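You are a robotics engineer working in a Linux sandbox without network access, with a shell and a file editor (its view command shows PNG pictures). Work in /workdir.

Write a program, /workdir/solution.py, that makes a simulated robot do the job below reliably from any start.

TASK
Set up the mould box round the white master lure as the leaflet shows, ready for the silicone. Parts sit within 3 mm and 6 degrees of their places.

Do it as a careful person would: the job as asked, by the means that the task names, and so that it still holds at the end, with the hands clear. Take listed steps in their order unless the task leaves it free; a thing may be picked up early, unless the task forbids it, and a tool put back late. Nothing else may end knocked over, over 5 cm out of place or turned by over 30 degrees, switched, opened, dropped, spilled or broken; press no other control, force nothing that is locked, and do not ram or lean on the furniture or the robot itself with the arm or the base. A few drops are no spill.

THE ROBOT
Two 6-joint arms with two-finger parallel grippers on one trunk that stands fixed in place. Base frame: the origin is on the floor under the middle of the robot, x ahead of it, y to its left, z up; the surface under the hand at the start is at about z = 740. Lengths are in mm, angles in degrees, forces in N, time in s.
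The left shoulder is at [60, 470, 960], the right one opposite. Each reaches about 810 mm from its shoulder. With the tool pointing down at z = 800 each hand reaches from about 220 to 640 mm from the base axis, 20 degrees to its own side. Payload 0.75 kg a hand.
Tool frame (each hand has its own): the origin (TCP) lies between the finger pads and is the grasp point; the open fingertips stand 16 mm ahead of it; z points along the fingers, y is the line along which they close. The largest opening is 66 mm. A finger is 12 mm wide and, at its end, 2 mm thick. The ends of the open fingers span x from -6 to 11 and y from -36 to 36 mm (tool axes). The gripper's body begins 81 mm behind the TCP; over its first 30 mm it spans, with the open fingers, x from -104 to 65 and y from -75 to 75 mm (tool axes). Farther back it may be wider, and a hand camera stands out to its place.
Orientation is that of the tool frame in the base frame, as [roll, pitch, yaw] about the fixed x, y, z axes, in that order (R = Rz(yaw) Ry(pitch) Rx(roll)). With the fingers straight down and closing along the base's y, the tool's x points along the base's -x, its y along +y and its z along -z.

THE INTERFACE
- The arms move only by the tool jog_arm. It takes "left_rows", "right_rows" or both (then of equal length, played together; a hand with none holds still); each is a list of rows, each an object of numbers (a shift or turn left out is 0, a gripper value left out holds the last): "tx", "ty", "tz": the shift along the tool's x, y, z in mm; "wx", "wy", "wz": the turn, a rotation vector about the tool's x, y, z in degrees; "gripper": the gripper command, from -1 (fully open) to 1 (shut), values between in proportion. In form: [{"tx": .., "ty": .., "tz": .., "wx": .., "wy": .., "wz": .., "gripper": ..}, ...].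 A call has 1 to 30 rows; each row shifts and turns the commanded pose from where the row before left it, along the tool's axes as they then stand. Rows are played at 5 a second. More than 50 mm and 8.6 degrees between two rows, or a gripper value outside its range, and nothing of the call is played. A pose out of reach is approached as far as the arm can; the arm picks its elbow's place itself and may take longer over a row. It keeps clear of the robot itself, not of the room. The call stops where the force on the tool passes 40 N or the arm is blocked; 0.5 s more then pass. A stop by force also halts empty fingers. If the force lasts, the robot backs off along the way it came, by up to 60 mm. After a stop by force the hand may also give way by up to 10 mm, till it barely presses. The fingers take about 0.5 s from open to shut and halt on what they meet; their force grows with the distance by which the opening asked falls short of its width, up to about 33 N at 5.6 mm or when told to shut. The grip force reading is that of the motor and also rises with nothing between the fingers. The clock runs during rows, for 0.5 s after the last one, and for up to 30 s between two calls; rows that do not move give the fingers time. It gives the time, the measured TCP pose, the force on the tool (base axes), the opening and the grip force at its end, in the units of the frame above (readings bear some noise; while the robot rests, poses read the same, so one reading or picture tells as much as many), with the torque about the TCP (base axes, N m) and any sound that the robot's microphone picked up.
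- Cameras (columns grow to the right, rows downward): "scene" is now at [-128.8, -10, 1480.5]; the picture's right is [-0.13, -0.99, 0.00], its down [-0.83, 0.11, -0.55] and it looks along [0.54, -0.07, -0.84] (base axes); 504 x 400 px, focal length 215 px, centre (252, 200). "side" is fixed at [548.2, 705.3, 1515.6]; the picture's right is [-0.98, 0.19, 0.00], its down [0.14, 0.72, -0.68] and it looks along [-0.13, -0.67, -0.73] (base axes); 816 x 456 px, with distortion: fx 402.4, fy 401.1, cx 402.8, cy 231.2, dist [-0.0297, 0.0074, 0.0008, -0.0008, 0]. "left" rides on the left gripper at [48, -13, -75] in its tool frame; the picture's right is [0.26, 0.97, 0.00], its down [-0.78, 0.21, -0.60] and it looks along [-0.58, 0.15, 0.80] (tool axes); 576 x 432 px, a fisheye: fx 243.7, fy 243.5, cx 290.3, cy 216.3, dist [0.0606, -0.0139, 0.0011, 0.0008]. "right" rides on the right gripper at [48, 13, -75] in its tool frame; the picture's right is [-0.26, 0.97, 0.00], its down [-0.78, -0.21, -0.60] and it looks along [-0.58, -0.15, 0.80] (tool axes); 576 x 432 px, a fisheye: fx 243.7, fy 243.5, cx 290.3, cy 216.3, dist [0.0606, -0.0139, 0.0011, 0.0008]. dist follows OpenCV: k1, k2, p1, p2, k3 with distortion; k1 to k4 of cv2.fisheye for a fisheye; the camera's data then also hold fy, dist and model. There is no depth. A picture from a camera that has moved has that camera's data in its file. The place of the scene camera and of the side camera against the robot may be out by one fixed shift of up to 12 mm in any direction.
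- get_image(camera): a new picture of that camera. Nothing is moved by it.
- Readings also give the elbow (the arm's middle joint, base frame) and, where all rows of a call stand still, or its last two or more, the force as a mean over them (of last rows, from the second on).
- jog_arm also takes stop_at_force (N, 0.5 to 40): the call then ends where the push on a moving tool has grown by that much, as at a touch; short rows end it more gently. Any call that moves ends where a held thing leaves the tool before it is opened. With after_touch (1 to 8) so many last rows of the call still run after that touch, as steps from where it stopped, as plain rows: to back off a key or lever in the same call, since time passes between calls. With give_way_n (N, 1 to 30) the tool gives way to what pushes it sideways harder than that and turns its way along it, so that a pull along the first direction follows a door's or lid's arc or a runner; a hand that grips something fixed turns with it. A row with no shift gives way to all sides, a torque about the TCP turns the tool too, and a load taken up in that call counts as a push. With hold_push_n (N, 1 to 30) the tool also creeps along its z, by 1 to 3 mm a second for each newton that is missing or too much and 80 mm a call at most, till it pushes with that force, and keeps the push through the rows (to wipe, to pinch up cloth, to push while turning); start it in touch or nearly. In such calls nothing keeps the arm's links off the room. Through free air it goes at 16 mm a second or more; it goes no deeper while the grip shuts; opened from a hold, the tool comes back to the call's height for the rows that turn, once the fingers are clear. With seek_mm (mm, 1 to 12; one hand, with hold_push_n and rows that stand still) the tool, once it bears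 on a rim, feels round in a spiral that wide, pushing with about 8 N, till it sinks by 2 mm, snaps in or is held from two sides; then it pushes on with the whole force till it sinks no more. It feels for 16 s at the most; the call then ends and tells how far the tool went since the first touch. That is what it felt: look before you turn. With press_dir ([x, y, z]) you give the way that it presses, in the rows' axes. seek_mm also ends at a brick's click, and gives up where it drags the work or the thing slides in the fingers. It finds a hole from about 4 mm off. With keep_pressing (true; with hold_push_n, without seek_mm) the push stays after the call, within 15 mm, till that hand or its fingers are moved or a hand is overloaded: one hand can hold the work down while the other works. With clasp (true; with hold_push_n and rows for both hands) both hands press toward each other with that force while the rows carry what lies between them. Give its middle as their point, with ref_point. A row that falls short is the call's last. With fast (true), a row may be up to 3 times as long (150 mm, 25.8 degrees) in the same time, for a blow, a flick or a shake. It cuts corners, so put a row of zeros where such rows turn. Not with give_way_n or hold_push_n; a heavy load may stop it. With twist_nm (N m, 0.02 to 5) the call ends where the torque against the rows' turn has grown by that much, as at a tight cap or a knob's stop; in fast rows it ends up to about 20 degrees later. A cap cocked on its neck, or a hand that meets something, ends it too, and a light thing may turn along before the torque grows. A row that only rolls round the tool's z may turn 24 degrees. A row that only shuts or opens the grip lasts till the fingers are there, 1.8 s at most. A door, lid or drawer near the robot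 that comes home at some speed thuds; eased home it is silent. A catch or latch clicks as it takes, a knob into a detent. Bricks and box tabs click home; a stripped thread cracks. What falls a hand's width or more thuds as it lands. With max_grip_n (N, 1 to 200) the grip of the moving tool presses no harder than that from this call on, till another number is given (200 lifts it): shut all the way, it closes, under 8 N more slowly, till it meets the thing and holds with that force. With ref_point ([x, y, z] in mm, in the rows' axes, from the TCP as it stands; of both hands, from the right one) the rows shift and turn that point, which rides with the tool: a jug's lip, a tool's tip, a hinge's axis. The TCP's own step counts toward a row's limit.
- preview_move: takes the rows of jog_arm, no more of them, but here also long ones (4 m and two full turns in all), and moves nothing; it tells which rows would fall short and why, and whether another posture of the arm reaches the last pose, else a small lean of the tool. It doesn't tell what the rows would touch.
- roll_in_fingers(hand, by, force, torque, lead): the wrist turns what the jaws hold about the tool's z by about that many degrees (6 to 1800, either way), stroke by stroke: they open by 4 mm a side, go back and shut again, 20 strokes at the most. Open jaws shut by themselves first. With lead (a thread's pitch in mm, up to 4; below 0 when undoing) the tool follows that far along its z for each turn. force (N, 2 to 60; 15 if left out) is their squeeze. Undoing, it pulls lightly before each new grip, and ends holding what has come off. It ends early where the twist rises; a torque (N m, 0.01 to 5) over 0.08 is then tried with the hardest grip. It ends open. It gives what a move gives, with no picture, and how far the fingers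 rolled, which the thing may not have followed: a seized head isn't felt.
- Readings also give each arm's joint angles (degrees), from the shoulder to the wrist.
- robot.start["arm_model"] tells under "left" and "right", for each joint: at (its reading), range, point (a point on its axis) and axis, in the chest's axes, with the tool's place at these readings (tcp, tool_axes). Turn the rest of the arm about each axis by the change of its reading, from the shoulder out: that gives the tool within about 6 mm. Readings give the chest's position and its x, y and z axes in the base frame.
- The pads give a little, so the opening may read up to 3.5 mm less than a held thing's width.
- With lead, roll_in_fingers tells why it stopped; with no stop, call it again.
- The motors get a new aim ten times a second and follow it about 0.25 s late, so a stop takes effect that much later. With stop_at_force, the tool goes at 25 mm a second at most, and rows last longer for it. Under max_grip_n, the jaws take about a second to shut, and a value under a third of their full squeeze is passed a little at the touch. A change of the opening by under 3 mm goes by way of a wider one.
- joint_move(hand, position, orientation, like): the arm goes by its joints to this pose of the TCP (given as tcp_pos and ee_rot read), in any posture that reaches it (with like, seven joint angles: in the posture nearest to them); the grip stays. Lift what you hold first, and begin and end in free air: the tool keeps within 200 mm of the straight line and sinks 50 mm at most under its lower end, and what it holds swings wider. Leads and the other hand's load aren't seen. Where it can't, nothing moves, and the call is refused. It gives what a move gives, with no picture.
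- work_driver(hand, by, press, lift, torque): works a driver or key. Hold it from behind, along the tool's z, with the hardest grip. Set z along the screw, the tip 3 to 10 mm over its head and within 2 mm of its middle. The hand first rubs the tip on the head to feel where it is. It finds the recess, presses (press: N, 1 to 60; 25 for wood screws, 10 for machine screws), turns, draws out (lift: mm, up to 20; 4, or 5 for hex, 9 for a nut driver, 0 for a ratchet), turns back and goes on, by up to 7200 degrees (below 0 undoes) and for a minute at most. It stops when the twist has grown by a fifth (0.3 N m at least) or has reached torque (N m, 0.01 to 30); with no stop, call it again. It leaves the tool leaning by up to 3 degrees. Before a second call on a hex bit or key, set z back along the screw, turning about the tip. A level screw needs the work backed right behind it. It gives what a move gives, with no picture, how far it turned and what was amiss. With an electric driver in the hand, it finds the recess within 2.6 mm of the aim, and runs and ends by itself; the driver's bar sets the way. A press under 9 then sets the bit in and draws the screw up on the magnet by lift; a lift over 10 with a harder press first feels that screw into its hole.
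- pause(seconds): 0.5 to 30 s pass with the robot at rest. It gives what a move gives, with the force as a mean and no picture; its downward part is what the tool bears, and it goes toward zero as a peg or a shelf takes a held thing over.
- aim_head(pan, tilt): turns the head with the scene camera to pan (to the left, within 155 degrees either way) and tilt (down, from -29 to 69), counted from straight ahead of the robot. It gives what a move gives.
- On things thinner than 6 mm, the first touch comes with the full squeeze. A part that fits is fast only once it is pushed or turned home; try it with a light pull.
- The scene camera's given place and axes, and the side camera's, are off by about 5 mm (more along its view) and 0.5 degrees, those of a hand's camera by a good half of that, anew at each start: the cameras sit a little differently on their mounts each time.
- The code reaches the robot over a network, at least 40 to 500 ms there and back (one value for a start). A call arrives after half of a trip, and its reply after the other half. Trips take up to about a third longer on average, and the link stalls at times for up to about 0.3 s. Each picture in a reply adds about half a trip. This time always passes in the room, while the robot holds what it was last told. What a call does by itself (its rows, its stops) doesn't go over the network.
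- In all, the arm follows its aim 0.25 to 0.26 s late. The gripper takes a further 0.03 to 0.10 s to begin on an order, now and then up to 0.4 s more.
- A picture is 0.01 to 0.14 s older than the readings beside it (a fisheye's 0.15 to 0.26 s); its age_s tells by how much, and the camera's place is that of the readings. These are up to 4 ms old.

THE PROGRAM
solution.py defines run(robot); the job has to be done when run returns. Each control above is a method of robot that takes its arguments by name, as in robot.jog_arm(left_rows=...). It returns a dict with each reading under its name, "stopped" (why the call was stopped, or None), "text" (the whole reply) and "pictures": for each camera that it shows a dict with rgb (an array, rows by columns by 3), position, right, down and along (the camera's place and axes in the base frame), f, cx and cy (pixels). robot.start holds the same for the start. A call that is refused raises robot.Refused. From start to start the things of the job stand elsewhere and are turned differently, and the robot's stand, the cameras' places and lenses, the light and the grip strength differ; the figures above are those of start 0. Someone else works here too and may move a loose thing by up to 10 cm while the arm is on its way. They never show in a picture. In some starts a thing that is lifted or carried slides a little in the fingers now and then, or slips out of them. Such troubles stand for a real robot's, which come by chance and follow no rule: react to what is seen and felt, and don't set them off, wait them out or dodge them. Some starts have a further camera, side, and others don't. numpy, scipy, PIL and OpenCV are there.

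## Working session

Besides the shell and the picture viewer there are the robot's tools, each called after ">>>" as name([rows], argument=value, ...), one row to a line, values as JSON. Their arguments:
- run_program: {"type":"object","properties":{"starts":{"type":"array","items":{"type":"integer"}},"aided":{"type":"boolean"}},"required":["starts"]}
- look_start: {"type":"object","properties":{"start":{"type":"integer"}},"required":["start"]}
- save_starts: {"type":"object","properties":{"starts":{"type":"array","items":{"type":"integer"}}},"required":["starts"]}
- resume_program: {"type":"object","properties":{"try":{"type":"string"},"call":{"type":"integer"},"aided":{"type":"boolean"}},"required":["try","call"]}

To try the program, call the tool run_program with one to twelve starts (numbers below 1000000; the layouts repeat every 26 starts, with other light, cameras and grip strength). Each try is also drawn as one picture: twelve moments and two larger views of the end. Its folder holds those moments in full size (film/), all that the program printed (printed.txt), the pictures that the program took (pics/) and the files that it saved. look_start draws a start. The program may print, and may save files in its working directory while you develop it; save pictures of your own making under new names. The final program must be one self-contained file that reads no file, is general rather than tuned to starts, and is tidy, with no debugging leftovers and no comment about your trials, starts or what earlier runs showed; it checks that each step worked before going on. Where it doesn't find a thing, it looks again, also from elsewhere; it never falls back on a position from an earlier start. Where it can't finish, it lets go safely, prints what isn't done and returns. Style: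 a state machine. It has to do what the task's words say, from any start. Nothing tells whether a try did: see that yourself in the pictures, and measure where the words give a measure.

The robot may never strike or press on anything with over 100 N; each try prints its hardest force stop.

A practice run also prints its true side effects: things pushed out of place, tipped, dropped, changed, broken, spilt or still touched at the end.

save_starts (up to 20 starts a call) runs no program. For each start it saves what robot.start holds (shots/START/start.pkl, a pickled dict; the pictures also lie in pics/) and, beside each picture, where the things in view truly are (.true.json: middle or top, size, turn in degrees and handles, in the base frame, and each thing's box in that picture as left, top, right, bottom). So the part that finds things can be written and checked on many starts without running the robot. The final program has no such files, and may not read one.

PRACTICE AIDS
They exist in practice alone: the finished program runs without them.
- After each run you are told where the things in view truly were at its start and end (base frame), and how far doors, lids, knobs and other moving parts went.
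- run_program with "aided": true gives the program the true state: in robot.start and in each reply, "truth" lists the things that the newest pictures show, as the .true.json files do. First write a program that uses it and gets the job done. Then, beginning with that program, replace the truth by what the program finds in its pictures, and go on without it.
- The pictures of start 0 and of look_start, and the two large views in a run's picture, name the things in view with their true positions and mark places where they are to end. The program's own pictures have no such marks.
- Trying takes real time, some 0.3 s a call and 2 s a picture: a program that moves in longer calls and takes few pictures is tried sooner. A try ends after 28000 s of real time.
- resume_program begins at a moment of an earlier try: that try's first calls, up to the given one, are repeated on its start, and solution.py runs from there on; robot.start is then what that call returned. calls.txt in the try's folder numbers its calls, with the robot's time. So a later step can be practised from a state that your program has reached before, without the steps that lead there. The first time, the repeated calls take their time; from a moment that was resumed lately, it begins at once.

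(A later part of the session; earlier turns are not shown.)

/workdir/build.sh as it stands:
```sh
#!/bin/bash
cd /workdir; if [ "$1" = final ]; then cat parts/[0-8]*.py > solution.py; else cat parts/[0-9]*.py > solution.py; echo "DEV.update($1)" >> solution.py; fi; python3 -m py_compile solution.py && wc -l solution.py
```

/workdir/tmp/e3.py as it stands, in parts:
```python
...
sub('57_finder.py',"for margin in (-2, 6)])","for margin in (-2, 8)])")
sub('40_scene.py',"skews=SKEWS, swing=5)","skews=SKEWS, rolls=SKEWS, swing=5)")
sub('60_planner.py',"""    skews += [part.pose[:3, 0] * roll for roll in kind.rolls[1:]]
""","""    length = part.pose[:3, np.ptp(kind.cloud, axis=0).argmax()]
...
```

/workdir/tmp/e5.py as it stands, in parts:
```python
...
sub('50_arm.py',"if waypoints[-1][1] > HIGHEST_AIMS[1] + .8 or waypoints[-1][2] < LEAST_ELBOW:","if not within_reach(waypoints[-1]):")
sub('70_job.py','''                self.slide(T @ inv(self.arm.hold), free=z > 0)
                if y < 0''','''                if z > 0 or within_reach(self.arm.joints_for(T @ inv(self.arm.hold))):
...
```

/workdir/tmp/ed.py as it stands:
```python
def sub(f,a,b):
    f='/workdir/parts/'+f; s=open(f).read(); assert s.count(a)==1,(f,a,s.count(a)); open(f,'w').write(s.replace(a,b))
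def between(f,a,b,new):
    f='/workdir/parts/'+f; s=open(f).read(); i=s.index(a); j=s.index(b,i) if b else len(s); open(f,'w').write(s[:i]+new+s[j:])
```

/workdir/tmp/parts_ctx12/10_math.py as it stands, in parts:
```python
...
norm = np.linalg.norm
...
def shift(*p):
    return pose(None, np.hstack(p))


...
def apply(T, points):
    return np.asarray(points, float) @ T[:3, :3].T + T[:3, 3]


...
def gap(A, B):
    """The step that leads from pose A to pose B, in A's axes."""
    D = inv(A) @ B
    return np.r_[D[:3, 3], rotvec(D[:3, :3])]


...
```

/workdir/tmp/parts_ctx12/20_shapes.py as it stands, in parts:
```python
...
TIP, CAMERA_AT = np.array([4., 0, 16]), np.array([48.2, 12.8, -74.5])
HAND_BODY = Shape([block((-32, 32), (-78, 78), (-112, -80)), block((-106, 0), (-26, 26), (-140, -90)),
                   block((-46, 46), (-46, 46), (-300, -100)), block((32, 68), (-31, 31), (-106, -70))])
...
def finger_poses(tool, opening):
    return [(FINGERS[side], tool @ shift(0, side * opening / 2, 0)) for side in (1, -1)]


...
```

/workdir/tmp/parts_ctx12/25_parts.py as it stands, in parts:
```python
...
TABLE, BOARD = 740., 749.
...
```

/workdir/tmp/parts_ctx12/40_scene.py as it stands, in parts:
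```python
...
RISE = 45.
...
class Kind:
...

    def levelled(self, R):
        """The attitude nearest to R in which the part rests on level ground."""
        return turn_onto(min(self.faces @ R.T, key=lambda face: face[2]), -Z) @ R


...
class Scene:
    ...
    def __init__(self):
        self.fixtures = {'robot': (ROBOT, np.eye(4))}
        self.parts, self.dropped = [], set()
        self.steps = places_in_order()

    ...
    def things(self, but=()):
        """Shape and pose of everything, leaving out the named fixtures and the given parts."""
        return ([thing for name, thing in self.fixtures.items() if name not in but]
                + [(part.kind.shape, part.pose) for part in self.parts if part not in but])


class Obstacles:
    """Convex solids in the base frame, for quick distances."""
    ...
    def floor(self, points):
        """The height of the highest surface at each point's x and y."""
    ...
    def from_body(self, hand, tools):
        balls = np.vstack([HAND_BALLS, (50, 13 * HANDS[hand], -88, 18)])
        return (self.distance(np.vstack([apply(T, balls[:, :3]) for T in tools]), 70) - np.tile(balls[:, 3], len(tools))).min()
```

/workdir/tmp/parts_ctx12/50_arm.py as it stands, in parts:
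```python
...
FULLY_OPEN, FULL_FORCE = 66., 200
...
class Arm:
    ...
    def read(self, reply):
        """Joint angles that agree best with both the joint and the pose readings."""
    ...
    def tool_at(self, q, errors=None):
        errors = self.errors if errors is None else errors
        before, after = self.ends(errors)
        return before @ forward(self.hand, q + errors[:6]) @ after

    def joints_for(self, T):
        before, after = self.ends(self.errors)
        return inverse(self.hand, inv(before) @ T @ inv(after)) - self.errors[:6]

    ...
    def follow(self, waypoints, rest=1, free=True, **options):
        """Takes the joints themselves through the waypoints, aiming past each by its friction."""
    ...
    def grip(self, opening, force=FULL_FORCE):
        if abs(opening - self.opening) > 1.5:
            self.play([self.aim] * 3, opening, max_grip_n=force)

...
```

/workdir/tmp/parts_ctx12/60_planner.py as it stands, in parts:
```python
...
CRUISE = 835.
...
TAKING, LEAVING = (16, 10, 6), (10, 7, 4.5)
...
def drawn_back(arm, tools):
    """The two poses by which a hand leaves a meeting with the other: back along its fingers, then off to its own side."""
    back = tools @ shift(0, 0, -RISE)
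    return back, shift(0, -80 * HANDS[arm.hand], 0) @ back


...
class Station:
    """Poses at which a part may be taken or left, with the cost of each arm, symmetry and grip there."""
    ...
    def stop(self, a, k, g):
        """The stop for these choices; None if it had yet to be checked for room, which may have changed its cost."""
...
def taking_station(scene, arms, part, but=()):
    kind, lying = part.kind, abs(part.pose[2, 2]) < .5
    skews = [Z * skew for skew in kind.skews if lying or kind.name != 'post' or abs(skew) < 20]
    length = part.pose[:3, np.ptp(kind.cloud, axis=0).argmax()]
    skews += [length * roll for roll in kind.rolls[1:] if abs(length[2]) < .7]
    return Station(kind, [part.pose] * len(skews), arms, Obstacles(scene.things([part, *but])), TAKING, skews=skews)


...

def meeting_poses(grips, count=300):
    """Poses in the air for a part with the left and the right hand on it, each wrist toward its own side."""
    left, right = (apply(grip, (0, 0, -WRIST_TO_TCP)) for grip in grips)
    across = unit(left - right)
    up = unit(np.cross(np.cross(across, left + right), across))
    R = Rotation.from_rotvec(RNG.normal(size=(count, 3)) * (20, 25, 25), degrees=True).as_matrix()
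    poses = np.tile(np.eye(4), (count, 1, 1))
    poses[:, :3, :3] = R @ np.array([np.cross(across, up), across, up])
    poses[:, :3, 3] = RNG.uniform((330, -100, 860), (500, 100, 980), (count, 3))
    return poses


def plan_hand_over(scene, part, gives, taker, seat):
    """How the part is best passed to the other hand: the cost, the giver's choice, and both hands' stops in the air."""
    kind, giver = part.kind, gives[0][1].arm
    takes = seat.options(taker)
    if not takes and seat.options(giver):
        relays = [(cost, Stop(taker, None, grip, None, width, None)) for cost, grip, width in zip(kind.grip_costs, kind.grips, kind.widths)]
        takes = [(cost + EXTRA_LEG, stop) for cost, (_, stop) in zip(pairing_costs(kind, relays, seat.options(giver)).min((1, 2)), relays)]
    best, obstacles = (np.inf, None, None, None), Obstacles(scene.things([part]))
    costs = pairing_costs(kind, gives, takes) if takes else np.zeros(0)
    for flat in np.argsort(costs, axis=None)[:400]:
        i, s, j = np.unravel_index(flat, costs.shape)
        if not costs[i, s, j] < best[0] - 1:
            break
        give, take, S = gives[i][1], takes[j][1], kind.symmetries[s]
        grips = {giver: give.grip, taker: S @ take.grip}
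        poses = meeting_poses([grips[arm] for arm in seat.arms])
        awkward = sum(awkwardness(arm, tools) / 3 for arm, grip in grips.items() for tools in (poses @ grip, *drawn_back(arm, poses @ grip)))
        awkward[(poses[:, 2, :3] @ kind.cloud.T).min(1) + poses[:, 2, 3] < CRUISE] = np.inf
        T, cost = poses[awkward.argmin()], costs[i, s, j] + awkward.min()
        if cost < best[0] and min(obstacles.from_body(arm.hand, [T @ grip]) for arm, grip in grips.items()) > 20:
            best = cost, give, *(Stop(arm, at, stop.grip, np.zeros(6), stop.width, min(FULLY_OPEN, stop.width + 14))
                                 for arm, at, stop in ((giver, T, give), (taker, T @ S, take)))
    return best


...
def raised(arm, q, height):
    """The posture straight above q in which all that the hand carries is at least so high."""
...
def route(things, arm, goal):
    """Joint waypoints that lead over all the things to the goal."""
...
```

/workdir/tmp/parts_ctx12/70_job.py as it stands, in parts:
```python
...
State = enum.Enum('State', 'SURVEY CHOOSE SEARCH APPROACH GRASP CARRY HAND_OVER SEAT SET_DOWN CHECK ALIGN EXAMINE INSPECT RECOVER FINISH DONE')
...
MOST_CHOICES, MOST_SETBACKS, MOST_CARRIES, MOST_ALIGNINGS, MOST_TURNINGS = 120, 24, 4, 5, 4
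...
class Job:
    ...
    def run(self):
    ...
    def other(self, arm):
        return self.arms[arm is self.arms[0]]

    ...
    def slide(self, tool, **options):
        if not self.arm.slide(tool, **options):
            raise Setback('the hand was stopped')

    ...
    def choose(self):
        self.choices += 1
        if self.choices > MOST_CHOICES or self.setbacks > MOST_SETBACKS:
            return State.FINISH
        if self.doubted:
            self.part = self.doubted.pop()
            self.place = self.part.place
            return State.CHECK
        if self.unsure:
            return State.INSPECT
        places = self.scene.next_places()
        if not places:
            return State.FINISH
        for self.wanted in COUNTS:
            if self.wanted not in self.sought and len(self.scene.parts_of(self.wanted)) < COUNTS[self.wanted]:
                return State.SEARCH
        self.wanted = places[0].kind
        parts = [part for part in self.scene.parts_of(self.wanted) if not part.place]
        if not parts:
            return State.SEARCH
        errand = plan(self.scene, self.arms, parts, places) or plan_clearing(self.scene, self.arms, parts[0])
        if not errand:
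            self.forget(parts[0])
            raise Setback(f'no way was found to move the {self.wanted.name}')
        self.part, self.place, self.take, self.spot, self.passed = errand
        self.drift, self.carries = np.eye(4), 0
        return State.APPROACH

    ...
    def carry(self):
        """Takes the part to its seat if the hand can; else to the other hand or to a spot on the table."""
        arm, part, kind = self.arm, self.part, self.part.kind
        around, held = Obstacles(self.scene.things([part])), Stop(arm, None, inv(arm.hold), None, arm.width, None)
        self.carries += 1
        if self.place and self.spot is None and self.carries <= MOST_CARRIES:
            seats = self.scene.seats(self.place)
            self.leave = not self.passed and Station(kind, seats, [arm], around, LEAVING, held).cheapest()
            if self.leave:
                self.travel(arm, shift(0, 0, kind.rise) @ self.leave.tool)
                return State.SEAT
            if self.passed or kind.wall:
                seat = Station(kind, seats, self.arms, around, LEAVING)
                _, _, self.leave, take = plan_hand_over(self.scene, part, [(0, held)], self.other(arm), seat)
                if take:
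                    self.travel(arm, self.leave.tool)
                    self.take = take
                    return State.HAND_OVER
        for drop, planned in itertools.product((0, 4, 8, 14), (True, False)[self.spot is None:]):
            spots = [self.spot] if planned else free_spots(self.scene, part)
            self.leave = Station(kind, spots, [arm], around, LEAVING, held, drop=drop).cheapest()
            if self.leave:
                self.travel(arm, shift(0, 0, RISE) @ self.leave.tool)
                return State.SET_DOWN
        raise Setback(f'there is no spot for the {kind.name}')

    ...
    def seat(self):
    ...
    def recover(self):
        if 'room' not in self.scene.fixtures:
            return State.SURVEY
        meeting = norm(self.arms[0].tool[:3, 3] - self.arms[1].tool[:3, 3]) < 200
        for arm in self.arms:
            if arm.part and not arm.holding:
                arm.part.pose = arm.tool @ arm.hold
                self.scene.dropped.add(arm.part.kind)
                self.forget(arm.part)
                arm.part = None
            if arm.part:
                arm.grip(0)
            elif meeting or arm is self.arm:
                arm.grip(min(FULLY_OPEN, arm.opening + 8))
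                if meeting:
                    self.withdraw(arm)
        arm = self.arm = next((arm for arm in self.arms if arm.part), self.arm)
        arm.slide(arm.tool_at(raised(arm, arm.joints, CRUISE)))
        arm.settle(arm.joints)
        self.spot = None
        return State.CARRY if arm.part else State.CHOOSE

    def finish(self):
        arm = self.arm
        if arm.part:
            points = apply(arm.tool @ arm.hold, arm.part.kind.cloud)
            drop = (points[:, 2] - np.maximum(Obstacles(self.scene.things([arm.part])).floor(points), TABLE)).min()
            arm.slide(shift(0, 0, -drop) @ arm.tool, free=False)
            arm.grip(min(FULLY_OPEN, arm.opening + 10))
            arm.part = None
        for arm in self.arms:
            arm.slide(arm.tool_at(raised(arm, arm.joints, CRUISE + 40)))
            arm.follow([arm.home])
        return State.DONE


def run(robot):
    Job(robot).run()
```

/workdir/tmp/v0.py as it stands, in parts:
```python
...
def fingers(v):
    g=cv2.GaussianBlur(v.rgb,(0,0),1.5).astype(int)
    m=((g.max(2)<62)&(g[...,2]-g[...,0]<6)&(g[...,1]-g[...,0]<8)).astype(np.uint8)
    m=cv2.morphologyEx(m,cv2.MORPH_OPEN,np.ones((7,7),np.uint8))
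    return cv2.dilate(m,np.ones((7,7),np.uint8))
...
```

```bash
cd /workdir/tmp && cat > e2.py <<'E'
from ed import *
sub('60_planner.py','''def meeting_poses(grips, count=300):''','''def passing_room(grips):
    """How far each hand's body stays from the other hand while it comes or goes along its fingers."""
    return min(Obstacles([(HAND_BODY, grips[other]), *finger_poses(grips[other], 20)]).from_body(
        arm.hand, [grips[arm] @ shift(0, 0, -back) for back in (RISE / 3, RISE * 2 / 3, RISE)]) for arm, other in itertools.permutations(grips))


def meeting_poses(grips, count=300):''')
sub('60_planner.py','''    for flat in np.argsort(costs, axis=None)[:400]:
''','''    for flat in np.argsort(costs, axis=None)[:1500]:
''')
sub('60_planner.py','''        poses = meeting_poses([grips[arm] for arm in seat.arms])
''','''        if passing_room(grips) < 6:
            continue
        poses = meeting_poses([grips[arm] for arm in seat.arms])
''')
sub('60_planner.py','''    return Station(kind, [part.pose] * len(skews), arms, Obstacles(scene.things([part, *but])), TAKING, skews=skews)
''','''    station = Station(kind, [part.pose] * len(skews), arms, Obstacles(scene.things([part, *but])), TAKING, skews=skews)
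    station.grip_costs = kind.grip_costs + sum(1.5 * kind.grips_like(grip) for grip in scene.failed_grips[kind][1:])
    return station
''')
sub('40_scene.py','''    def levelled(self, R):''','''    def grips_like(self, grip):
        return np.array([norm(gap(grip @ shift(TIP), other @ shift(TIP)) * (1, 1, 1, .4, .4, .4)) < 6 for other in self.grips])

    def levelled(self, R):''')
sub('40_scene.py','''        self.parts, self.dropped = [], set()
''','''        self.parts, self.dropped, self.failed_grips = [], set(), collections.defaultdict(list)
''')
sub('70_job.py','''        meeting = norm(''','''        if self.take:
            self.scene.failed_grips[self.part.kind].append(self.take.grip)
        meeting = norm(''')
sub('70_job.py','''        if self.place and self.spot is None and self.carries <= MOST_CARRIES:''','''        if self.place and self.spot is None and self.carries <= MOST_CARRIES and self.setbacks <= MOST_SETBACKS:''')
sub('70_job.py','''        self.choices += 1
''','''        self.choices, self.take = self.choices + 1, None
''')
between('70_job.py','    def finish(self):','def run(robot)','''    def finish(self):
        for arm in self.arms:
            if arm.part:
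                points = apply(arm.tool @ arm.hold, arm.part.kind.cloud)
                drop = (points[:, 2] - np.maximum(Obstacles(self.scene.things([arm.part])).floor(points), TABLE)).min()
                arm.slide(shift(0, 0, -drop) @ arm.tool, free=False)
                arm.grip(min(FULLY_OPEN, arm.opening + 10))
                arm.part = None
            arm.slide(arm.tool_at(raised(arm, arm.joints, CRUISE + 40)))
            arm.follow([arm.home])
        return State.DONE


''')
E
python3 e2.py; cat p1.py; grep -n "s.take" ../parts/90_dev.py | cut -c1-160
```

```text
from off import *
import json
from scipy.spatial.transform import Rotation
def truth(s):
    T={}
    for c in ['side','scene','left','right']:
        for t in json.load(open(f'/workdir/shots/{s}/pics/000_{c}.true.json'))['things']: T[(t['name'],tuple(t['centre']))]=t
    return list(T.values())
KN={'parting bed':'bed','master lure':'lure','sprue wedge':'wedge','brass key peg':'peg','grooved corner post':'post','long mould wall':'long wall','short mould wall':'short wall'}
def tpose(t): return pose(rz(t['yaw'])@(ry(90) if t['tilt']>60 else np.eye(3)),t['centre'])
def scene_of(s):
    T=truth(s); sc=Scene(); pl=[t for t in T if t['name']=='mould plate'][0]
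    if os.path.exists('fix%d.pkl'%s):
        F=pickle.load(open('fix%d.pkl'%s,'rb')); sc.fixtures|={n:(dict(LANDMARKS,room=ROOM,leaflet=LEAFLET)[n],F[n][1]) for n in F}
    else:
        L=[t for t in T if 'long' in t['name']]; L.sort(key=lambda t:t['centre'][0]); y=L[0]['yaw']+90
        sc.fixtures|={'room':(ROOM,shift(247,-720,740)),'walls board':(WALLS_BOARD,pose(rz(y),(*L[0]['centre'][:2],749))@shift(-50,0,0))}
    sc.fixtures['plate']=(PLATE,pose(rz(pl['yaw']),(*pl['centre'][:2],TABLE+PLATE_TOP)))
    sc.parts=[Part(KN[t['name']],tpose(t)) for t in T if t['name'] in KN]
    return sc
def desc(x):
    d=apply(x.grip,TIP); return '%s%d@%d'%(x.arm.hand[0],angle(x.grip[:3,2],-Z)*np.sign(-x.grip[0,2]+1e-9),d[0])+('s%.0f'%norm(x.askew) if x.askew.any() else '')
def carry_out(sc,arms,e):
    """follows an errand as the job would; returns a description"""
    part,place,stop=e.part,e.place,e.take; txt=desc(stop); passed=e.passed
    if e.spot is not None: part.pose=e.spot; return txt+'v',False
    around=Obstacles(sc.things([part]))
    for _ in range(3):
        direct=not passed and Station(part.kind,sc.seats(place),[stop.arm],around,LEAVING,stop).cheapest()
        if direct: part.pose=direct.pose; part.place,place.part=place,part; return txt,True
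        other=[a for a in arms if a is not stop.arm][0]
        cost,_,give,take=plan_hand_over(sc,part,[(0,stop)],other,Station(part.kind,sc.seats(place),arms,around,LEAVING))
        if not give: break
        stop.arm.joints=stop.arm.joints_for(give.tool); stop.arm.part,stop.arm.hold,stop.arm.opening=part,inv(give.grip),give.width; other.joints=other.home.copy(); other.opening=take.opening
        try: route(sc.things([part])+stop.arm.things(),other,other.joints_for(drawn_back(other,take.tool)[1]))
        except Setback: txt+=' NOROUTE'
        stop.arm.part=None; stop.arm.joints=stop.arm.joints_for(drawn_back(stop.arm,give.tool)[1]); stop.arm.opening=give.opening
        other.joints=other.joints_for(take.tool); other.part,other.hold=part,inv(take.grip)
        try: route(sc.things([part])+other.things(),stop.arm,stop.arm.home)
        except Setback: txt+=' NOHOME'
        other.part=None
        stop,passed=take,False; txt+='>%s(%.0f)'%(desc(take),cost)
    part.pose=sc.seats(place)[0]; part.place,place.part=place,part; return txt+' STUCK',True
if __name__=='__main__':
  st=pickle.load(open('/workdir/shots/0/start.pkl','rb')); arms=[Arm(Fake(st),h) for h in HANDS]
  for s in map(int,sys.argv[1:]):
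    sc=scene_of(s); txt=[]; t0=time.time()
    for places in sc.steps:
        k=places[0].kind; w=[]
        while any(p.part is None for p in places):
            loose=[p for p in sc.parts if p.kind is k and not p.place]; free=[p for p in places if p.part is None]
            e=plan(sc,arms,loose,free) or plan_clearing(sc,arms,loose[0])
            if e is None or len(w)>12: w.append('NONE'); loose[0].pose=sc.seats(free[0])[0]; loose[0].place,free[0].part=free[0],loose[0]; continue
            d,done=carry_out(sc,arms,e); w.append(('CLEAR-' if not e.place else '')+(d if k.wall else d[0]+'v'*(not done)+'>'*d.count('>')))
        txt.append(k.name[:4]+' '+' '.join(w))
    print(s,'%.0fs'%(time.time()-t0),' | '.join(txt),flush=True)
62:    if r is State.APPROACH: _note('CHOOSE', s.part.kind.name, s.part.pose[:3, 3], '->', s.place and s.place.poses[0][:2, 3], _stop(s.take), 'SPOT %s' % s.spo
63:def _hold(s): return gap(shift(TIP), s.arm.hold @ s.take.grip @ shift(TIP))
87:_wrap('carry', lambda s, r: r is State.SEAT or _note('CARRY', r.name, _stop(s.leave), s.leave.pose[:3, 3], _stop(s.take) if r is State.HAND_OVER else ''))
```

```bash
cd /workdir/tmp && python3 - <<'E'
s=open('p1.py').read()
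s=s.replace("""        stop.arm.part=None; stop""","""        other.joints=other.joints_for(drawn_back(other,take.tool)[1])
        try: route(sc.things([part])+stop.arm.things(),other,other.joints_for(drawn_back(other,take.tool)[0]))
        except Setback: txt+=' NOHOVER'
        stop.arm.part=None; stop""")
open('p1.py','w').write(s)
E
(python3 p1.py 8 11 16 18 > o1.txt 2>&1 &) ; python3 p1.py 24 21 8 34 2>&1 | tail -5 | cut -c1-330; sleep 5; cut -c1-330 o1.txt; cd ..; grep -h "CHECK peg" runs/021_*/log.txt | grep -c "t180\|t90"; grep -h "SETBACK" runs/021_start{21,23,25,56,74,76}/log.txt
```

```text
    T=truth(s); sc=Scene(); pl=[t for t in T if t['name']=='mould plate'][0]
  File "/workdir/tmp/p1.py", line 7, in truth
    for t in json.load(open(f'/workdir/shots/{s}/pics/000_{c}.true.json'))['things']: T[(t['name'],tuple(t['centre']))]=t
                       ~~~~^^^^^^^^^^^^^^^^^^^^^^^^^^^^^^^^^^^^^^^^^^^^^^
FileNotFoundError: [Errno 2] No such file or directory: '/workdir/shots/34/pics/000_side.true.json'
8 11s bed r | lure l | wedg l | peg l r l l | post rv l r r r | long r-5@-60 r0@-60 | shor r45@16>l20@0(2) r0@0
11 33s bed lv r | lure lv r | wedg r | peg lv l l r r | post rv l l r r | long r-10@-60 r0@-60 | shor r50@16>l-20@0(2) r0@0
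0
 821.8 c484 SEAT SETBACK the place is out of reach p145
 185.0 c74 GRASP SETBACK the hand was stopped p25
 981.8 c487 GRASP SETBACK the part is no longer in the fingers p142
 197.7 c95 CHECK SETBACK the bed does not sit in its place p30
 297.7 c157 GRASP SETBACK the part is no longer in the fingers p46
```

```bash
cd /workdir/tmp && sleep 30; cut -c1-330 o1.txt; python3 p1.py 24 21 2>&1 | tail -5 | cut -c1-330; cd ..; grep -B14 -A8 "out of reach" runs/021_start23/log.txt | cut -c1-200; grep -B6 -A8 "hand was stopped" runs/021_start25/log.txt | cut -c1-330
```

```text
8 11s bed r | lure l | wedg l | peg l r l l | post rv l r r r | long r-5@-60 r0@-60 | shor r45@16>l20@0(2) r0@0
11 33s bed lv r | lure lv r | wedg r | peg lv l l r r | post rv l l r r | long r-10@-60 r0@-60 | shor r50@16>l-20@0(2) r0@0
16 24s bed l | lure l | wedg lv r | peg lv r l r l | post r l r r | long r-10@-60 r0@-60 | shor r45@16>l20@0(2) r0@0
18 18s bed lv r | lure r | wedg lv r | peg lv l l l r | post rv r l r r | long r-15@-60 r-5@-60 | shor r50@16>l-20@0(2) r0@0
24 19s bed lv r | lure lv r | wedg r | peg l l r r | post rv rv l r r r | long r-10@-60 r-5@-60 | shor r40@16>l-35@0(7) r0@0
21 12s bed l | lure lv r | wedg lv r | peg l l l l | post r r r r | long r-30@-60>l-20@-60(1) r0@-60 | shor r-20@0 r-5@0
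 789.0 c459 APPROACH GRASP p139 0.92/93 [ 440.9 -418.1  777.0] [438.0, -418.0, 777.0]
 799.8 c468 GRASP p141 hold [ 0.7  0.0 -0.5 -0.4 -0.5  0.2] 0.90/70 0.90,0.96, o3.7 F 33.2
 805.1 c470   obs p142 [-3.1 -0.4 64.8  0.3  0.8  0.1] 0.85/500 hold [ 0.8  0.1 -0.7 -0.2 -0.2  0.3] 0.80/71 0.82,0.85, o3.7 TRUE [-0.9 -0.4 62.8] t1
 806.9 c472   obs p143 [-1.6 -2.6 52.0 -0.5  0.5 -0.3] 0.82/500 hold [ 0.4  0.0 -0.5 -0.3 -0.5  0.4] 0.85/71 0.82,0.84, o3.7 TRUE [ 0.1 -2.4 50.8] t2
 808.7 c473     feed [-1.0 -0.1 57.3 -0.0  0.5  0.0] F [1.9, 3.3, 2.0] o 3.7 32.6
 810.6 c474     feed [  0.8   0.7  64.6   0.2 -12.3  -0.0] F [10.7, 18.4, -3.5] o 3.7 32.6
 812.1 c475     feed [  0.2   1.0  51.4   0.4 -12.2   0.1] F [1.9, 3.5, 3.5] o 3.7 32.9
 813.4 c476     feed [ -0.1   0.6  51.1   0.2 -12.1   0.1] F [-9.7, -14.1, 2.1] o 3.7 33.4
 814.6 c477     feed [ -8.1  -0.3  50.1   0.1 -12.0  -0.0] F [10.9, 18.7, -3.5] o 3.7 33.4
 816.5 c478     feed [-3.6 -1.3 44.0  0.1 -0.0  0.1] F [-11.9, -17.1, -0.1] o 3.7 32.9
 817.6 c479     feed [-3.4 -0.4 43.6  0.1 -0.0 -0.1] F [-9.6, -14.0, 0.1] o 3.7 33.0
 818.7 c480     feed [-0.0 -1.0 41.8  0.0  0.1 -0.0] F [-11.1, -16.8, -0.6] o 3.7 32.9
 820.0 c482     look p144 hold [ 3.7  0.5  2.2 -0.8 -1.0  0.1] 0.69/48 0.94,0.97, SLID o3.7 [-2.4 -1.5 22.7  0.0 -0.1  0.6] TRUE [ 1.1 -0.4 20.8] t2
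 821.8 c484     look p145 hold [ 4.0  0.3  2.1 -0.9 -1.7  0.3] 0.86/37 0.87,0.92, o3.7 [-0.9  0.3 25.3  0.4 -0.6 -0.4] TRUE [ 3.1  0.6 23.8] t2
 821.8 c484 SEAT SETBACK the place is out of reach p145
 826.8 c487 RECOVER CARRY p145
 831.6 c488 CARRY SET_DOWN r tilt33 o15[10  0 14] [310.7 118.1 765.0] 
 831.6 c489     look p146 hold [ 3.5  0.3  2.4 -1.0 -2.7 -0.1] 0.95/70 0.95,0.94, o3.7
 839.9 c494 SET_DOWN CHECK p146
 839.9 c495 CHECK short wall CHOOSE p147 0.63/71 TRUE [ 1.4  0.7 -0.2] t90
 849.6 c500 INSPECT CHOOSE p149
 849.6 c500 CHOOSE short wall [323.5  96.3 742.4] -> [103.0   0.0] r tilt10 o66[14  0  0]  PASS cpu 117
 857.3 c502 APPROACH GRASP p150 0.94/81 [324.2  96.1 741.5] [324.0, 97.0, 742.0]
 156.1 c60     tuck [-1.9  2.2 -0.4 -0.3 -0.4  0.4] F [13.5, 11.0, -3.2] o 61.0 2.7
 159.6 c63   judge bed True 0.99/304 [ 0.2  0.8 -0.0 -0.2 -0.1 -0.0] [0.8 0.4] 0.98/149 TRUE [1.0 0.0 0.0] t0
 159.6 c63 CHECK bed CHOOSE p23 0.99/304 TRUE [ 0.9 -0.4  0.0] t0
 159.6 c63 CHOOSE lure [464.1 253.7 758.0] -> [-9.5  2.0] l tilt24 o46[-50  -2  -4]   cpu 51
 171.4 c66 APPROACH GRASP p24 0.86/154 [464.1 251.1 757.1] [458.0, 254.0, 758.0]
 185.0 c74    ! jog_arm stopped in row 7 (left hand): the held thing left the tool; the commanded pose is now the measured one left joints allow a turn about the tool's z of: [70.0, -280.0] / stopped in row 7 (left hand): the held thing left the tool; the commanded pose is now the measured one
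 185.0 c74 GRASP SETBACK the hand was stopped p25
 189.9 c77 RECOVER CHOOSE p25
 207.2 c82 INSPECT CHOOSE p27
 229.9 c90 SEARCH CHOOSE p30
 229.9 c90 CHOOSE lure [402.8 254.8 758.0] -> [-9.5  2.0] l tilt7 o53[-25   0   4]  PASS cpu 62
 246.0 c92 APPROACH GRASP p31 0.97/157 [403.9 254.0 757.5] [397.0, 254.0, 758.0]
 259.0 c101 GRASP p33 hold [-0.0  0.1 -0.4  0.4  0.6  0.5] 0.96/137 0.95,0.95, o34.5 F 21.3
 266.3 c102 CARRY HAND_OVER l tilt-91 o51[-25   0   4] [388.5  30.6 945.6] r tilt-85 o48[ 4  0 -4]
 266.3 c103     look p34 hold [-29.4   0.0  -4.1 179.7   0.6  -7.6] 0.95/132 0.95,0.95, o34.5
```

```bash
cd /workdir && ./build.sh "limit=2000"
```

```text
2453 solution.py
```

>>> run_program(starts=[79,86,82,36,38,40,46,43], aided=true)

```text
start 79: the program ran to its end; ended at 1112 s after 667 calls; force stops 0; side effects: none; picture: runs/022_start79/film.png
truly, at the start (base frame, mm): mould plate middle [462.0, -120.0, 751.0], turned 92.0 degrees; parting bed middle [401.0, 276.0, 757.0], turned -100.0 degrees; master lure middle [718.0, 251.0, 749.0], turned 121.0 degrees; sprue wedge middle [449.0, 51.0, 750.0], turned -168.0 degrees; brass key peg middle [628.0, 366.0, 750.0], turned 6.0 degrees; brass key peg middle [530.0, 133.0, 759.0], turned 0.0 degrees; brass key peg middle [368.0, 354.0, 759.0], turned -96.0 degrees; brass key peg middle [457.0, 298.0, 759.0], turned -75.0 degrees; grooved corner post middle [459.0, -323.0, 780.0], turned -26.0 degrees; grooved corner post middle [386.0, -252.0, 753.0], turned 180.0 degrees; grooved corner post middle [633.0, -216.0, 771.0], turned -31.0 degrees; grooved corner post middle [498.0, -565.0, 750.0], turned 178.0 degrees; long mould wall middle [618.0, -413.0, 777.0], turned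 -90.0 degrees; long mould wall middle [553.0, -413.0, 777.0], turned -90.0 degrees; short mould wall middle [488.0, -358.0, 777.0], turned -90.0 degrees; short mould wall middle [488.0, -468.0, 777.0], turned -90.0 degrees
truly, at the end (base frame, mm): mould plate middle [462.0, -120.0, 751.0], turned 92.0 degrees; parting bed middle [462.0, -120.0, 768.0], turned -88.0 degrees; master lure middle [462.0, -112.0, 777.0], turned -87.0 degrees; sprue wedge middle [465.0, -203.0, 780.0], turned -88.0 degrees; brass key peg middle [446.0, -186.0, 778.0], turned 5.0 degrees; brass key peg middle [441.0, -41.0, 778.0], turned -12.0 degrees; brass key peg middle [479.0, -41.0, 778.0], turned 51.0 degrees; brass key peg middle [483.0, -186.0, 778.0], turned -137.0 degrees; grooved corner post middle [498.0, -223.0, 782.0], turned -88.0 degrees; grooved corner post middle [491.0, -16.0, 782.0], turned 2.0 degrees; grooved corner post middle [426.0, -18.0, 782.0], turned 2.0 degrees; grooved corner post middle [433.0, -225.0, 782.0], turned 91.0 degrees; long mould wall middle [494.0, -119.0, 788.0], turned -88.0 degrees; long mould wall middle [429.0, -121.0, 788.0], turned -88.0 degrees; short mould wall middle [459.0, -17.0, 788.0], turned -178.0 degrees; short mould wall middle [466.0, -224.0, 788.0], turned -178.0 degrees
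SEAT: the hand was stopped
GRASP: the post was not gripped
placed 15 clock 1111.9 real 1658 cpu 178 pics 194 MB 374

start 86: the program ran to its end; ended at 1042 s after 599 calls; force stops 0; side effects: none; picture: runs/022_start86/film.png
truly, at the start (base frame, mm): mould plate middle [472.0, -34.0, 751.0], turned -93.0 degrees; parting bed middle [331.0, -25.0, 748.0], turned 75.0 degrees; master lure middle [430.0, 307.0, 758.0], turned -88.0 degrees; sprue wedge middle [374.0, 175.0, 759.0], turned -77.0 degrees; brass key peg middle [380.0, 120.0, 750.0], turned -20.0 degrees; brass key peg middle [355.0, 383.0, 759.0], turned 45.0 degrees; brass key peg middle [487.0, 225.0, 759.0], turned -155.0 degrees; brass key peg middle [457.0, 128.0, 750.0], turned 101.0 degrees; grooved corner post middle [599.0, -56.0, 771.0], turned 148.0 degrees; grooved corner post middle [575.0, -226.0, 771.0], turned 154.0 degrees; grooved corner post middle [408.0, -464.0, 780.0], turned 95.0 degrees; grooved corner post middle [481.0, -522.0, 750.0], turned 4.0 degrees; long mould wall middle [568.0, -363.0, 777.0], turned -90.0 degrees; long mould wall middle [503.0, -363.0, 777.0], turned -90.0 degrees; short mould wall middle [438.0, -308.0, 777.0], turned -90.0 degrees; short mould wall middle [438.0, -418.0, 777.0], turned -90.0 degrees
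truly, at the end (base frame, mm): mould plate middle [472.0, -34.0, 751.0], turned -93.0 degrees; parting bed middle [472.0, -35.0, 768.0], turned 86.0 degrees; master lure middle [471.0, -43.0, 777.0], turned 87.0 degrees; sprue wedge middle [478.0, 49.0, 780.0], turned 86.0 degrees; brass key peg middle [486.0, -115.0, 778.0], turned -118.0 degrees; brass key peg middle [448.0, -113.0, 778.0], turned -178.0 degrees; brass key peg middle [457.0, 32.0, 778.0], turned -180.0 degrees; brass key peg middle [496.0, 30.0, 778.0], turned 99.0 degrees; grooved corner post middle [446.0, 71.0, 782.0], turned 178.0 degrees; grooved corner post middle [498.0, -139.0, 782.0], turned 87.0 degrees; grooved corner post middle [434.0, -135.0, 782.0], turned 177.0 degrees; grooved corner post middle [511.0, 67.0, 782.0], turned -93.0 degrees; long mould wall middle [505.0, -36.0, 788.0], turned -93.0 degrees; long mould wall middle [440.0, -31.0, 788.0], turned -94.0 degrees; short mould wall middle [466.0, -137.0, 788.0], turned 176.0 degrees; short mould wall middle [480.0, 68.0, 788.0], turned 176.0 degrees
GRASP: the post was not gripped
placed 15 clock 1041.7 real 1598 cpu 156 pics 175 MB 365

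start 82: the program ran to its end; ended at 885 s after 554 calls; force stops 0; side effects: none; picture: runs/022_start82/film.png
truly, at the start (base frame, mm): mould plate middle [496.0, -111.0, 751.0], turned -90.0 degrees; parting bed middle [405.0, 159.0, 757.0], turned 108.0 degrees; master lure middle [511.0, 365.0, 752.0], turned -42.0 degrees; sprue wedge middle [730.0, 339.0, 750.0], turned 156.0 degrees; brass key peg middle [648.0, 39.0, 750.0], turned 174.0 degrees; brass key peg middle [627.0, 275.0, 759.0], turned -128.0 degrees; brass key peg middle [611.0, -119.0, 750.0], turned 101.0 degrees; brass key peg middle [707.0, 235.0, 750.0], turned 104.0 degrees; grooved corner post middle [614.0, -210.0, 771.0], turned 88.0 degrees; grooved corner post middle [352.0, -142.0, 771.0], turned 118.0 degrees; grooved corner post middle [420.0, -241.0, 750.0], turned 11.0 degrees; grooved corner post middle [594.0, -491.0, 780.0], turned -71.0 degrees; long mould wall middle [624.0, -393.0, 777.0], turned -86.0 degrees; long mould wall middle [559.0, -398.0, 777.0], turned -86.0 degrees; short mould wall middle [490.0, -348.0, 777.0], turned -86.0 degrees; short mould wall middle [499.0, -458.0, 777.0], turned -86.0 degrees
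truly, at the end (base frame, mm): mould plate middle [498.0, -111.0, 751.0], turned -90.0 degrees; parting bed middle [498.0, -112.0, 768.0], turned 90.0 degrees; master lure middle [495.0, -122.0, 777.0], turned 91.0 degrees; sprue wedge middle [497.0, -28.0, 780.0], turned 91.0 degrees; brass key peg middle [479.0, -191.0, 778.0], turned -163.0 degrees; brass key peg middle [478.0, -46.0, 778.0], turned -121.0 degrees; brass key peg middle [518.0, -191.0, 778.0], turned -167.0 degrees; brass key peg middle [517.0, -46.0, 778.0], turned 107.0 degrees; grooved corner post middle [465.0, -8.0, 782.0], turned -180.0 degrees; grooved corner post middle [466.0, -215.0, 782.0], turned 90.0 degrees; grooved corner post middle [530.0, -8.0, 782.0], turned 90.0 degrees; grooved corner post middle [530.0, -214.0, 782.0], turned -89.0 degrees; long mould wall middle [530.0, -112.0, 788.0], turned -90.0 degrees; long mould wall middle [465.0, -112.0, 788.0], turned -90.0 degrees; short mould wall middle [498.0, -7.0, 788.0], turned -180.0 degrees; short mould wall middle [499.0, -215.0, 788.0], turned 0.0 degrees
placed 15 clock 885.4 real 1485 cpu 156 pics 170 MB 372

start 36: the program ran to its end; ended at 1183 s after 612 calls; force stops 0; side effects: none; picture: runs/022_start36/film.png
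truly, at the start (base frame, mm): mould plate middle [481.0, -105.0, 751.0], turned -3.0 degrees; parting bed middle [340.0, 107.0, 754.0], turned -43.0 degrees; master lure middle [700.0, 290.0, 749.0], turned 27.0 degrees; sprue wedge middle [486.0, 336.0, 759.0], turned 96.0 degrees; brass key peg middle [493.0, 20.0, 750.0], turned -142.0 degrees; brass key peg middle [591.0, 338.0, 759.0], turned -132.0 degrees; brass key peg middle [580.0, 138.0, 750.0], turned 100.0 degrees; brass key peg middle [466.0, 141.0, 750.0], turned 27.0 degrees; grooved corner post middle [401.0, -478.0, 780.0], turned 47.0 degrees; grooved corner post middle [264.0, -452.0, 750.0], turned 141.0 degrees; grooved corner post middle [313.0, -216.0, 771.0], turned -134.0 degrees; grooved corner post middle [467.0, -405.0, 780.0], turned 97.0 degrees; long mould wall middle [568.0, -363.0, 777.0], turned -90.0 degrees; long mould wall middle [503.0, -363.0, 777.0], turned -90.0 degrees; short mould wall middle [438.0, -308.0, 777.0], turned -90.0 degrees; short mould wall middle [438.0, -418.0, 777.0], turned -90.0 degrees
truly, at the end (base frame, mm): mould plate middle [481.0, -105.0, 751.0], turned -3.0 degrees; parting bed middle [481.0, -105.0, 768.0], turned -3.0 degrees; master lure middle [472.0, -102.0, 777.0], turned -3.0 degrees; sprue wedge middle [565.0, -110.0, 780.0], turned -3.0 degrees; brass key peg middle [549.0, -89.0, 778.0], turned -164.0 degrees; brass key peg middle [547.0, -127.0, 778.0], turned 162.0 degrees; brass key peg middle [404.0, -82.0, 778.0], turned 134.0 degrees; brass key peg middle [402.0, -121.0, 778.0], turned -73.0 degrees; grooved corner post middle [377.0, -133.0, 782.0], turned 177.0 degrees; grooved corner post middle [586.0, -77.0, 782.0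], turned -93.0 degrees; grooved corner post middle [583.0, -142.0, 782.0], turned -93.0 degrees; grooved corner post middle [380.0, -68.0, 782.0], turned 179.0 degrees; long mould wall middle [482.0, -73.0, 788.0], turned 177.0 degrees; long mould wall middle [479.0, -138.0, 788.0], turned 178.0 degrees; short mould wall middle [585.0, -109.0, 788.0], turned -93.0 degrees; short mould wall middle [379.0, -100.0, 788.0], turned -93.0 degrees
GRASP: the part is no longer in the fingers
placed 15 clock 1182.9 real 1678 cpu 157 pics 182 MB 370

start 38: the program ran to its end; ended at 1296 s after 677 calls; force stops 0; side effects: none; picture: runs/022_start38/film.png
truly, at the start (base frame, mm): mould plate middle [474.0, 8.0, 751.0], turned -27.0 degrees; parting bed middle [400.0, 370.0, 757.0], turned -173.0 degrees; master lure middle [738.0, 354.0, 749.0], turned -59.0 degrees; sprue wedge middle [374.0, 158.0, 759.0], turned 139.0 degrees; brass key peg middle [314.0, 163.0, 759.0], turned 125.0 degrees; brass key peg middle [576.0, 386.0, 759.0], turned -112.0 degrees; brass key peg middle [318.0, 289.0, 759.0], turned 14.0 degrees; brass key peg middle [562.0, 154.0, 759.0], turned 21.0 degrees; grooved corner post middle [269.0, -104.0, 771.0], turned 118.0 degrees; grooved corner post middle [384.0, -450.0, 780.0], turned 153.0 degrees; grooved corner post middle [342.0, -147.0, 771.0], turned -123.0 degrees; grooved corner post middle [621.0, -253.0, 771.0], turned 40.0 degrees; long mould wall middle [568.0, -384.0, 777.0], turned -99.0 degrees; long mould wall middle [504.0, -374.0, 777.0], turned -99.0 degrees; short mould wall middle [448.0, -309.0, 777.0], turned -99.0 degrees; short mould wall middle [431.0, -418.0, 777.0], turned -99.0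 degrees
truly, at the end (base frame, mm): mould plate middle [474.0, 8.0, 751.0], turned -27.0 degrees; parting bed middle [474.0, 8.0, 768.0], turned -28.0 degrees; master lure middle [467.0, 15.0, 777.0], turned -29.0 degrees; sprue wedge middle [549.0, -31.0, 780.0], turned -27.0 degrees; brass key peg middle [524.0, -39.0, 778.0], turned 167.0 degrees; brass key peg middle [413.0, 61.0, 778.0], turned 180.0 degrees; brass key peg middle [542.0, -6.0, 778.0], turned 147.0 degrees; brass key peg middle [396.0, 27.0, 778.0], turned 75.0 degrees; grooved corner post middle [397.0, 83.0, 782.0], turned 154.0 degrees; grooved corner post middle [581.0, -11.0, 782.0], turned 63.0 degrees; grooved corner post middle [368.0, 26.0, 782.0], turned -117.0 degrees; grooved corner post middle [551.0, -68.0, 782.0], turned 63.0 degrees; long mould wall middle [460.0, -22.0, 788.0], turned 153.0 degrees; long mould wall middle [490.0, 36.0, 788.0], turned -27.0 degrees; short mould wall middle [566.0, -41.0, 788.0], turned -118.0 degrees; short mould wall middle [383.0, 55.0, 788.0], turned -118.0 degrees
SEAT: the wedge would not go into its place
placed 15 clock 1295.7 real 1852 cpu 171 pics 193 MB 370

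start 40: the program ran to its end; ended at 1314 s after 792 calls; force stops 0; side effects: none; picture: runs/022_start40/film.png
truly, at the start (base frame, mm): mould plate middle [485.0, -75.0, 751.0], turned -58.0 degrees; parting bed middle [352.0, 280.0, 756.0], turned 89.0 degrees; master lure middle [512.0, 307.0, 758.0], turned -91.0 degrees; sprue wedge middle [672.0, 291.0, 750.0], turned 100.0 degrees; brass key peg middle [441.0, 220.0, 759.0], turned 126.0 degrees; brass key peg middle [443.0, 157.0, 759.0], turned -63.0 degrees; brass key peg middle [654.0, 232.0, 750.0], turned -147.0 degrees; brass key peg middle [439.0, 370.0, 759.0], turned -55.0 degrees; grooved corner post middle [651.0, -187.0, 771.0], turned -116.0 degrees; grooved corner post middle [405.0, -521.0, 780.0], turned -148.0 degrees; grooved corner post middle [316.0, -275.0, 771.0], turned 156.0 degrees; grooved corner post middle [708.0, -395.0, 750.0], turned 56.0 degrees; long mould wall middle [634.0, -373.0, 777.0], turned -83.0 degrees; long mould wall middle [570.0, -381.0, 777.0], turned -83.0 degrees; short mould wall middle [499.0, -334.0, 777.0], turned -83.0 degrees; short mould wall middle [512.0, -443.0, 777.0], turned -83.0 degrees
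truly, at the end (base frame, mm): mould plate middle [485.0, -75.0, 751.0], turned -58.0 degrees; parting bed middle [486.0, -75.0, 768.0], turned -58.0 degrees; master lure middle [481.0, -67.0, 777.0], turned -57.0 degrees; sprue wedge middle [530.0, -146.0, 780.0], turned -58.0 degrees; brass key peg middle [428.0, -17.0, 778.0], turned -51.0 degrees; brass key peg middle [460.0, 2.0, 778.0], turned -29.0 degrees; brass key peg middle [537.0, -122.0, 778.0], turned 164.0 degrees; brass key peg middle [504.0, -141.0, 778.0], turned -129.0 degrees; grooved corner post middle [458.0, 30.0, 782.0], turned -148.0 degrees; grooved corner post middle [567.0, -146.0, 782.0], turned -58.0 degrees; grooved corner post middle [512.0, -180.0, 782.0], turned 121.0 degrees; grooved corner post middle [403.0, -4.0, 782.0], turned 122.0 degrees; long mould wall middle [513.0, -58.0, 788.0], turned 122.0 degrees; long mould wall middle [458.0, -92.0, 788.0], turned -58.0 degrees; short mould wall middle [540.0, -162.0, 788.0], turned -148.0 degrees; short mould wall middle [432.0, 14.0, 788.0], turned 32.0 degrees
HAND_OVER: the other hand did not get hold of the long wall
HAND_OVER: the other hand did not get hold of the long wall
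HAND_OVER: the other hand did not get hold of the long wall
HAND_OVER: the other hand did not get hold of the long wall
placed 15 clock 1314.0 real 1872 cpu 180 pics 216 MB 370

start 46: the program ran to its end; ended at 1407 s after 633 calls; force stops 0; side effects: none; picture: runs/022_start46/film.png
truly, at the start (base frame, mm): mould plate middle [476.0, -175.0, 751.0], turned -90.0 degrees; parting bed middle [378.0, 131.0, 757.0], turned -89.0 degrees; master lure middle [337.0, -178.0, 749.0], turned 87.0 degrees; sprue wedge middle [578.0, -96.0, 750.0], turned 54.0 degrees; brass key peg middle [549.0, 296.0, 750.0], turned -13.0 degrees; brass key peg middle [282.0, 27.0, 750.0], turned -105.0 degrees; brass key peg middle [476.0, 242.0, 759.0], turned -176.0 degrees; brass key peg middle [571.0, -40.0, 750.0], turned 129.0 degrees; grooved corner post middle [411.0, -600.0, 771.0], turned -102.0 degrees; grooved corner post middle [265.0, -371.0, 771.0], turned -9.0 degrees; grooved corner post middle [653.0, -494.0, 750.0], turned 97.0 degrees; grooved corner post middle [261.0, -504.0, 750.0], turned -15.0 degrees; long mould wall middle [567.0, -459.0, 777.0], turned -90.0 degrees; long mould wall middle [502.0, -459.0, 777.0], turned -90.0 degrees; short mould wall middle [437.0, -404.0, 777.0], turned -90.0 degrees; short mould wall middle [437.0, -514.0, 777.0], turned -90.0 degrees
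truly, at the end (base frame, mm): mould plate middle [476.0, -175.0, 751.0], turned -90.0 degrees; parting bed middle [476.0, -175.0, 768.0], turned -90.0 degrees; master lure middle [478.0, -166.0, 777.0], turned -89.0 degrees; sprue wedge middle [476.0, -259.0, 780.0], turned -90.0 degrees; brass key peg middle [496.0, -96.0, 778.0], turned 31.0 degrees; brass key peg middle [496.0, -241.0, 778.0], turned 162.0 degrees; brass key peg middle [457.0, -241.0, 778.0], turned -163.0 degrees; brass key peg middle [291.0, 103.0, 750.0], turned -41.0 degrees; grooved corner post middle [411.0, -600.0, 771.0], turned -102.0 degrees; grooved corner post middle [265.0, -371.0, 771.0], turned -9.0 degrees; grooved corner post middle [653.0, -494.0, 750.0], turned 97.0 degrees; grooved corner post middle [261.0, -504.0, 750.0], turned -15.0 degrees; long mould wall middle [567.0, -459.0, 777.0], turned -90.0 degrees; long mould wall middle [502.0, -459.0, 777.0], turned -90.0 degrees; short mould wall middle [437.0, -404.0, 777.0], turned -90.0 degrees; short mould wall middle [437.0, -514.0, 777.0], turned -90.0 degrees
CHECK: the bed does not sit in its place
SEAT: the peg would not go into its place
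SEAT: the place is out of reach
SEAT: the place is out of reach
The peg is not where it was.
CHOOSE: no way was found to move the peg
CHOOSE: no way was found to move the peg
GRASP: the hand was stopped
SEAT: the place is out of reach
SET_DOWN: the place is out of reach
CARRY: there is no spot for the peg
CARRY: there is no spot for the peg
CARRY: there is no spot for the peg
CARRY: there is no spot for the peg
CARRY: there is no spot for the peg
CARRY: there is no spot for the peg
CARRY: there is no spot for the peg
CARRY: there is no spot for the peg
CARRY: there is no spot for the peg
CARRY: there is no spot for the peg
CARRY: there is no spot for the peg
CARRY: there is no spot for the peg
CARRY: there is no spot for the peg
CARRY: there is no spot for the peg
CARRY: there is no spot for the peg
CARRY: there is no spot for the peg
CARRY: there is no spot for the peg
CARRY: there is no spot for the peg
CARRY: there is no spot for the peg
Not done: a peg is not in its place.
Not done: a post is not in its place.
Not done: a post is not in its place.
Not done: a post is not in its place.
Not done: a post is not in its place.
Not done: a long wall is not in its place.
Not done: a long wall is not in its place.
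Not done: a short wall is not in its place.
Not done: a short wall is not in its place.
placed 6 clock 1406.9 real 1965 cpu 339 pics 167 MB 369

start 43: the program ran to its end; ended at 1548 s after 791 calls; force stops 0; side effects: none; picture: runs/022_start43/film.png
truly, at the start (base frame, mm): mould plate middle [439.0, -3.0, 751.0], turned 154.0 degrees; parting bed middle [368.0, 267.0, 757.0], turned -90.0 degrees; master lure middle [714.0, 309.0, 749.0], turned -80.0 degrees; sprue wedge middle [571.0, 134.0, 750.0], turned -167.0 degrees; brass key peg middle [314.0, 204.0, 759.0], turned 132.0 degrees; brass key peg middle [431.0, 205.0, 759.0], turned -107.0 degrees; brass key peg middle [449.0, 379.0, 759.0], turned 68.0 degrees; brass key peg middle [560.0, 413.0, 750.0], turned -130.0 degrees; grooved corner post middle [470.0, -355.0, 780.0], turned -127.0 degrees; grooved corner post middle [613.0, -342.0, 771.0], turned 84.0 degrees; grooved corner post middle [574.0, -204.0, 753.0], turned 0.0 degrees; grooved corner post middle [329.0, -280.0, 780.0], turned 163.0 degrees; long mould wall middle [568.0, -363.0, 777.0], turned -90.0 degrees; long mould wall middle [503.0, -363.0, 777.0], turned -90.0 degrees; short mould wall middle [438.0, -308.0, 777.0], turned -90.0 degrees; short mould wall middle [438.0, -418.0, 777.0], turned -90.0 degrees
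truly, at the end (base frame, mm): mould plate middle [439.0, -3.0, 751.0], turned 154.0 degrees; parting bed middle [440.0, -2.0, 768.0], turned 154.0 degrees; master lure middle [447.0, -8.0, 777.0], turned 155.0 degrees; sprue wedge middle [365.0, 35.0, 780.0], turned 154.0 degrees; brass key peg middle [519.0, -20.0, 778.0], turned -46.0 degrees; brass key peg middle [372.0, 10.0, 778.0], turned -134.0 degrees; brass key peg middle [502.0, -54.0, 778.0], turned -149.0 degrees; brass key peg middle [388.0, 44.0, 778.0], turned -179.0 degrees; grooved corner post middle [518.0, -77.0, 782.0], turned -116.0 degrees; grooved corner post middle [361.0, 71.0, 782.0], turned 154.0 degrees; grooved corner post middle [546.0, -19.0, 782.0], turned 154.0 degrees; grooved corner post middle [333.0, 13.0, 782.0], turned 154.0 degrees; long mould wall middle [426.0, -32.0, 788.0], turned 154.0 degrees; long mould wall middle [454.0, 26.0, 788.0], turned -26.0 degrees; short mould wall middle [532.0, -47.0, 788.0], turned -116.0 degrees; short mould wall middle [347.0, 43.0, 788.0], turned -116.0 degrees
CHECK: the wedge does not sit in its place
GRASP: the wedge was not gripped
CHOOSE: no way was found to move the wedge
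GRASP: the wedge was not gripped
CHOOSE: no way was found to move the wedge
GRASP: the post was not gripped
placed 15 clock 1547.9 real 2141 cpu 252 pics 224 MB 365
```

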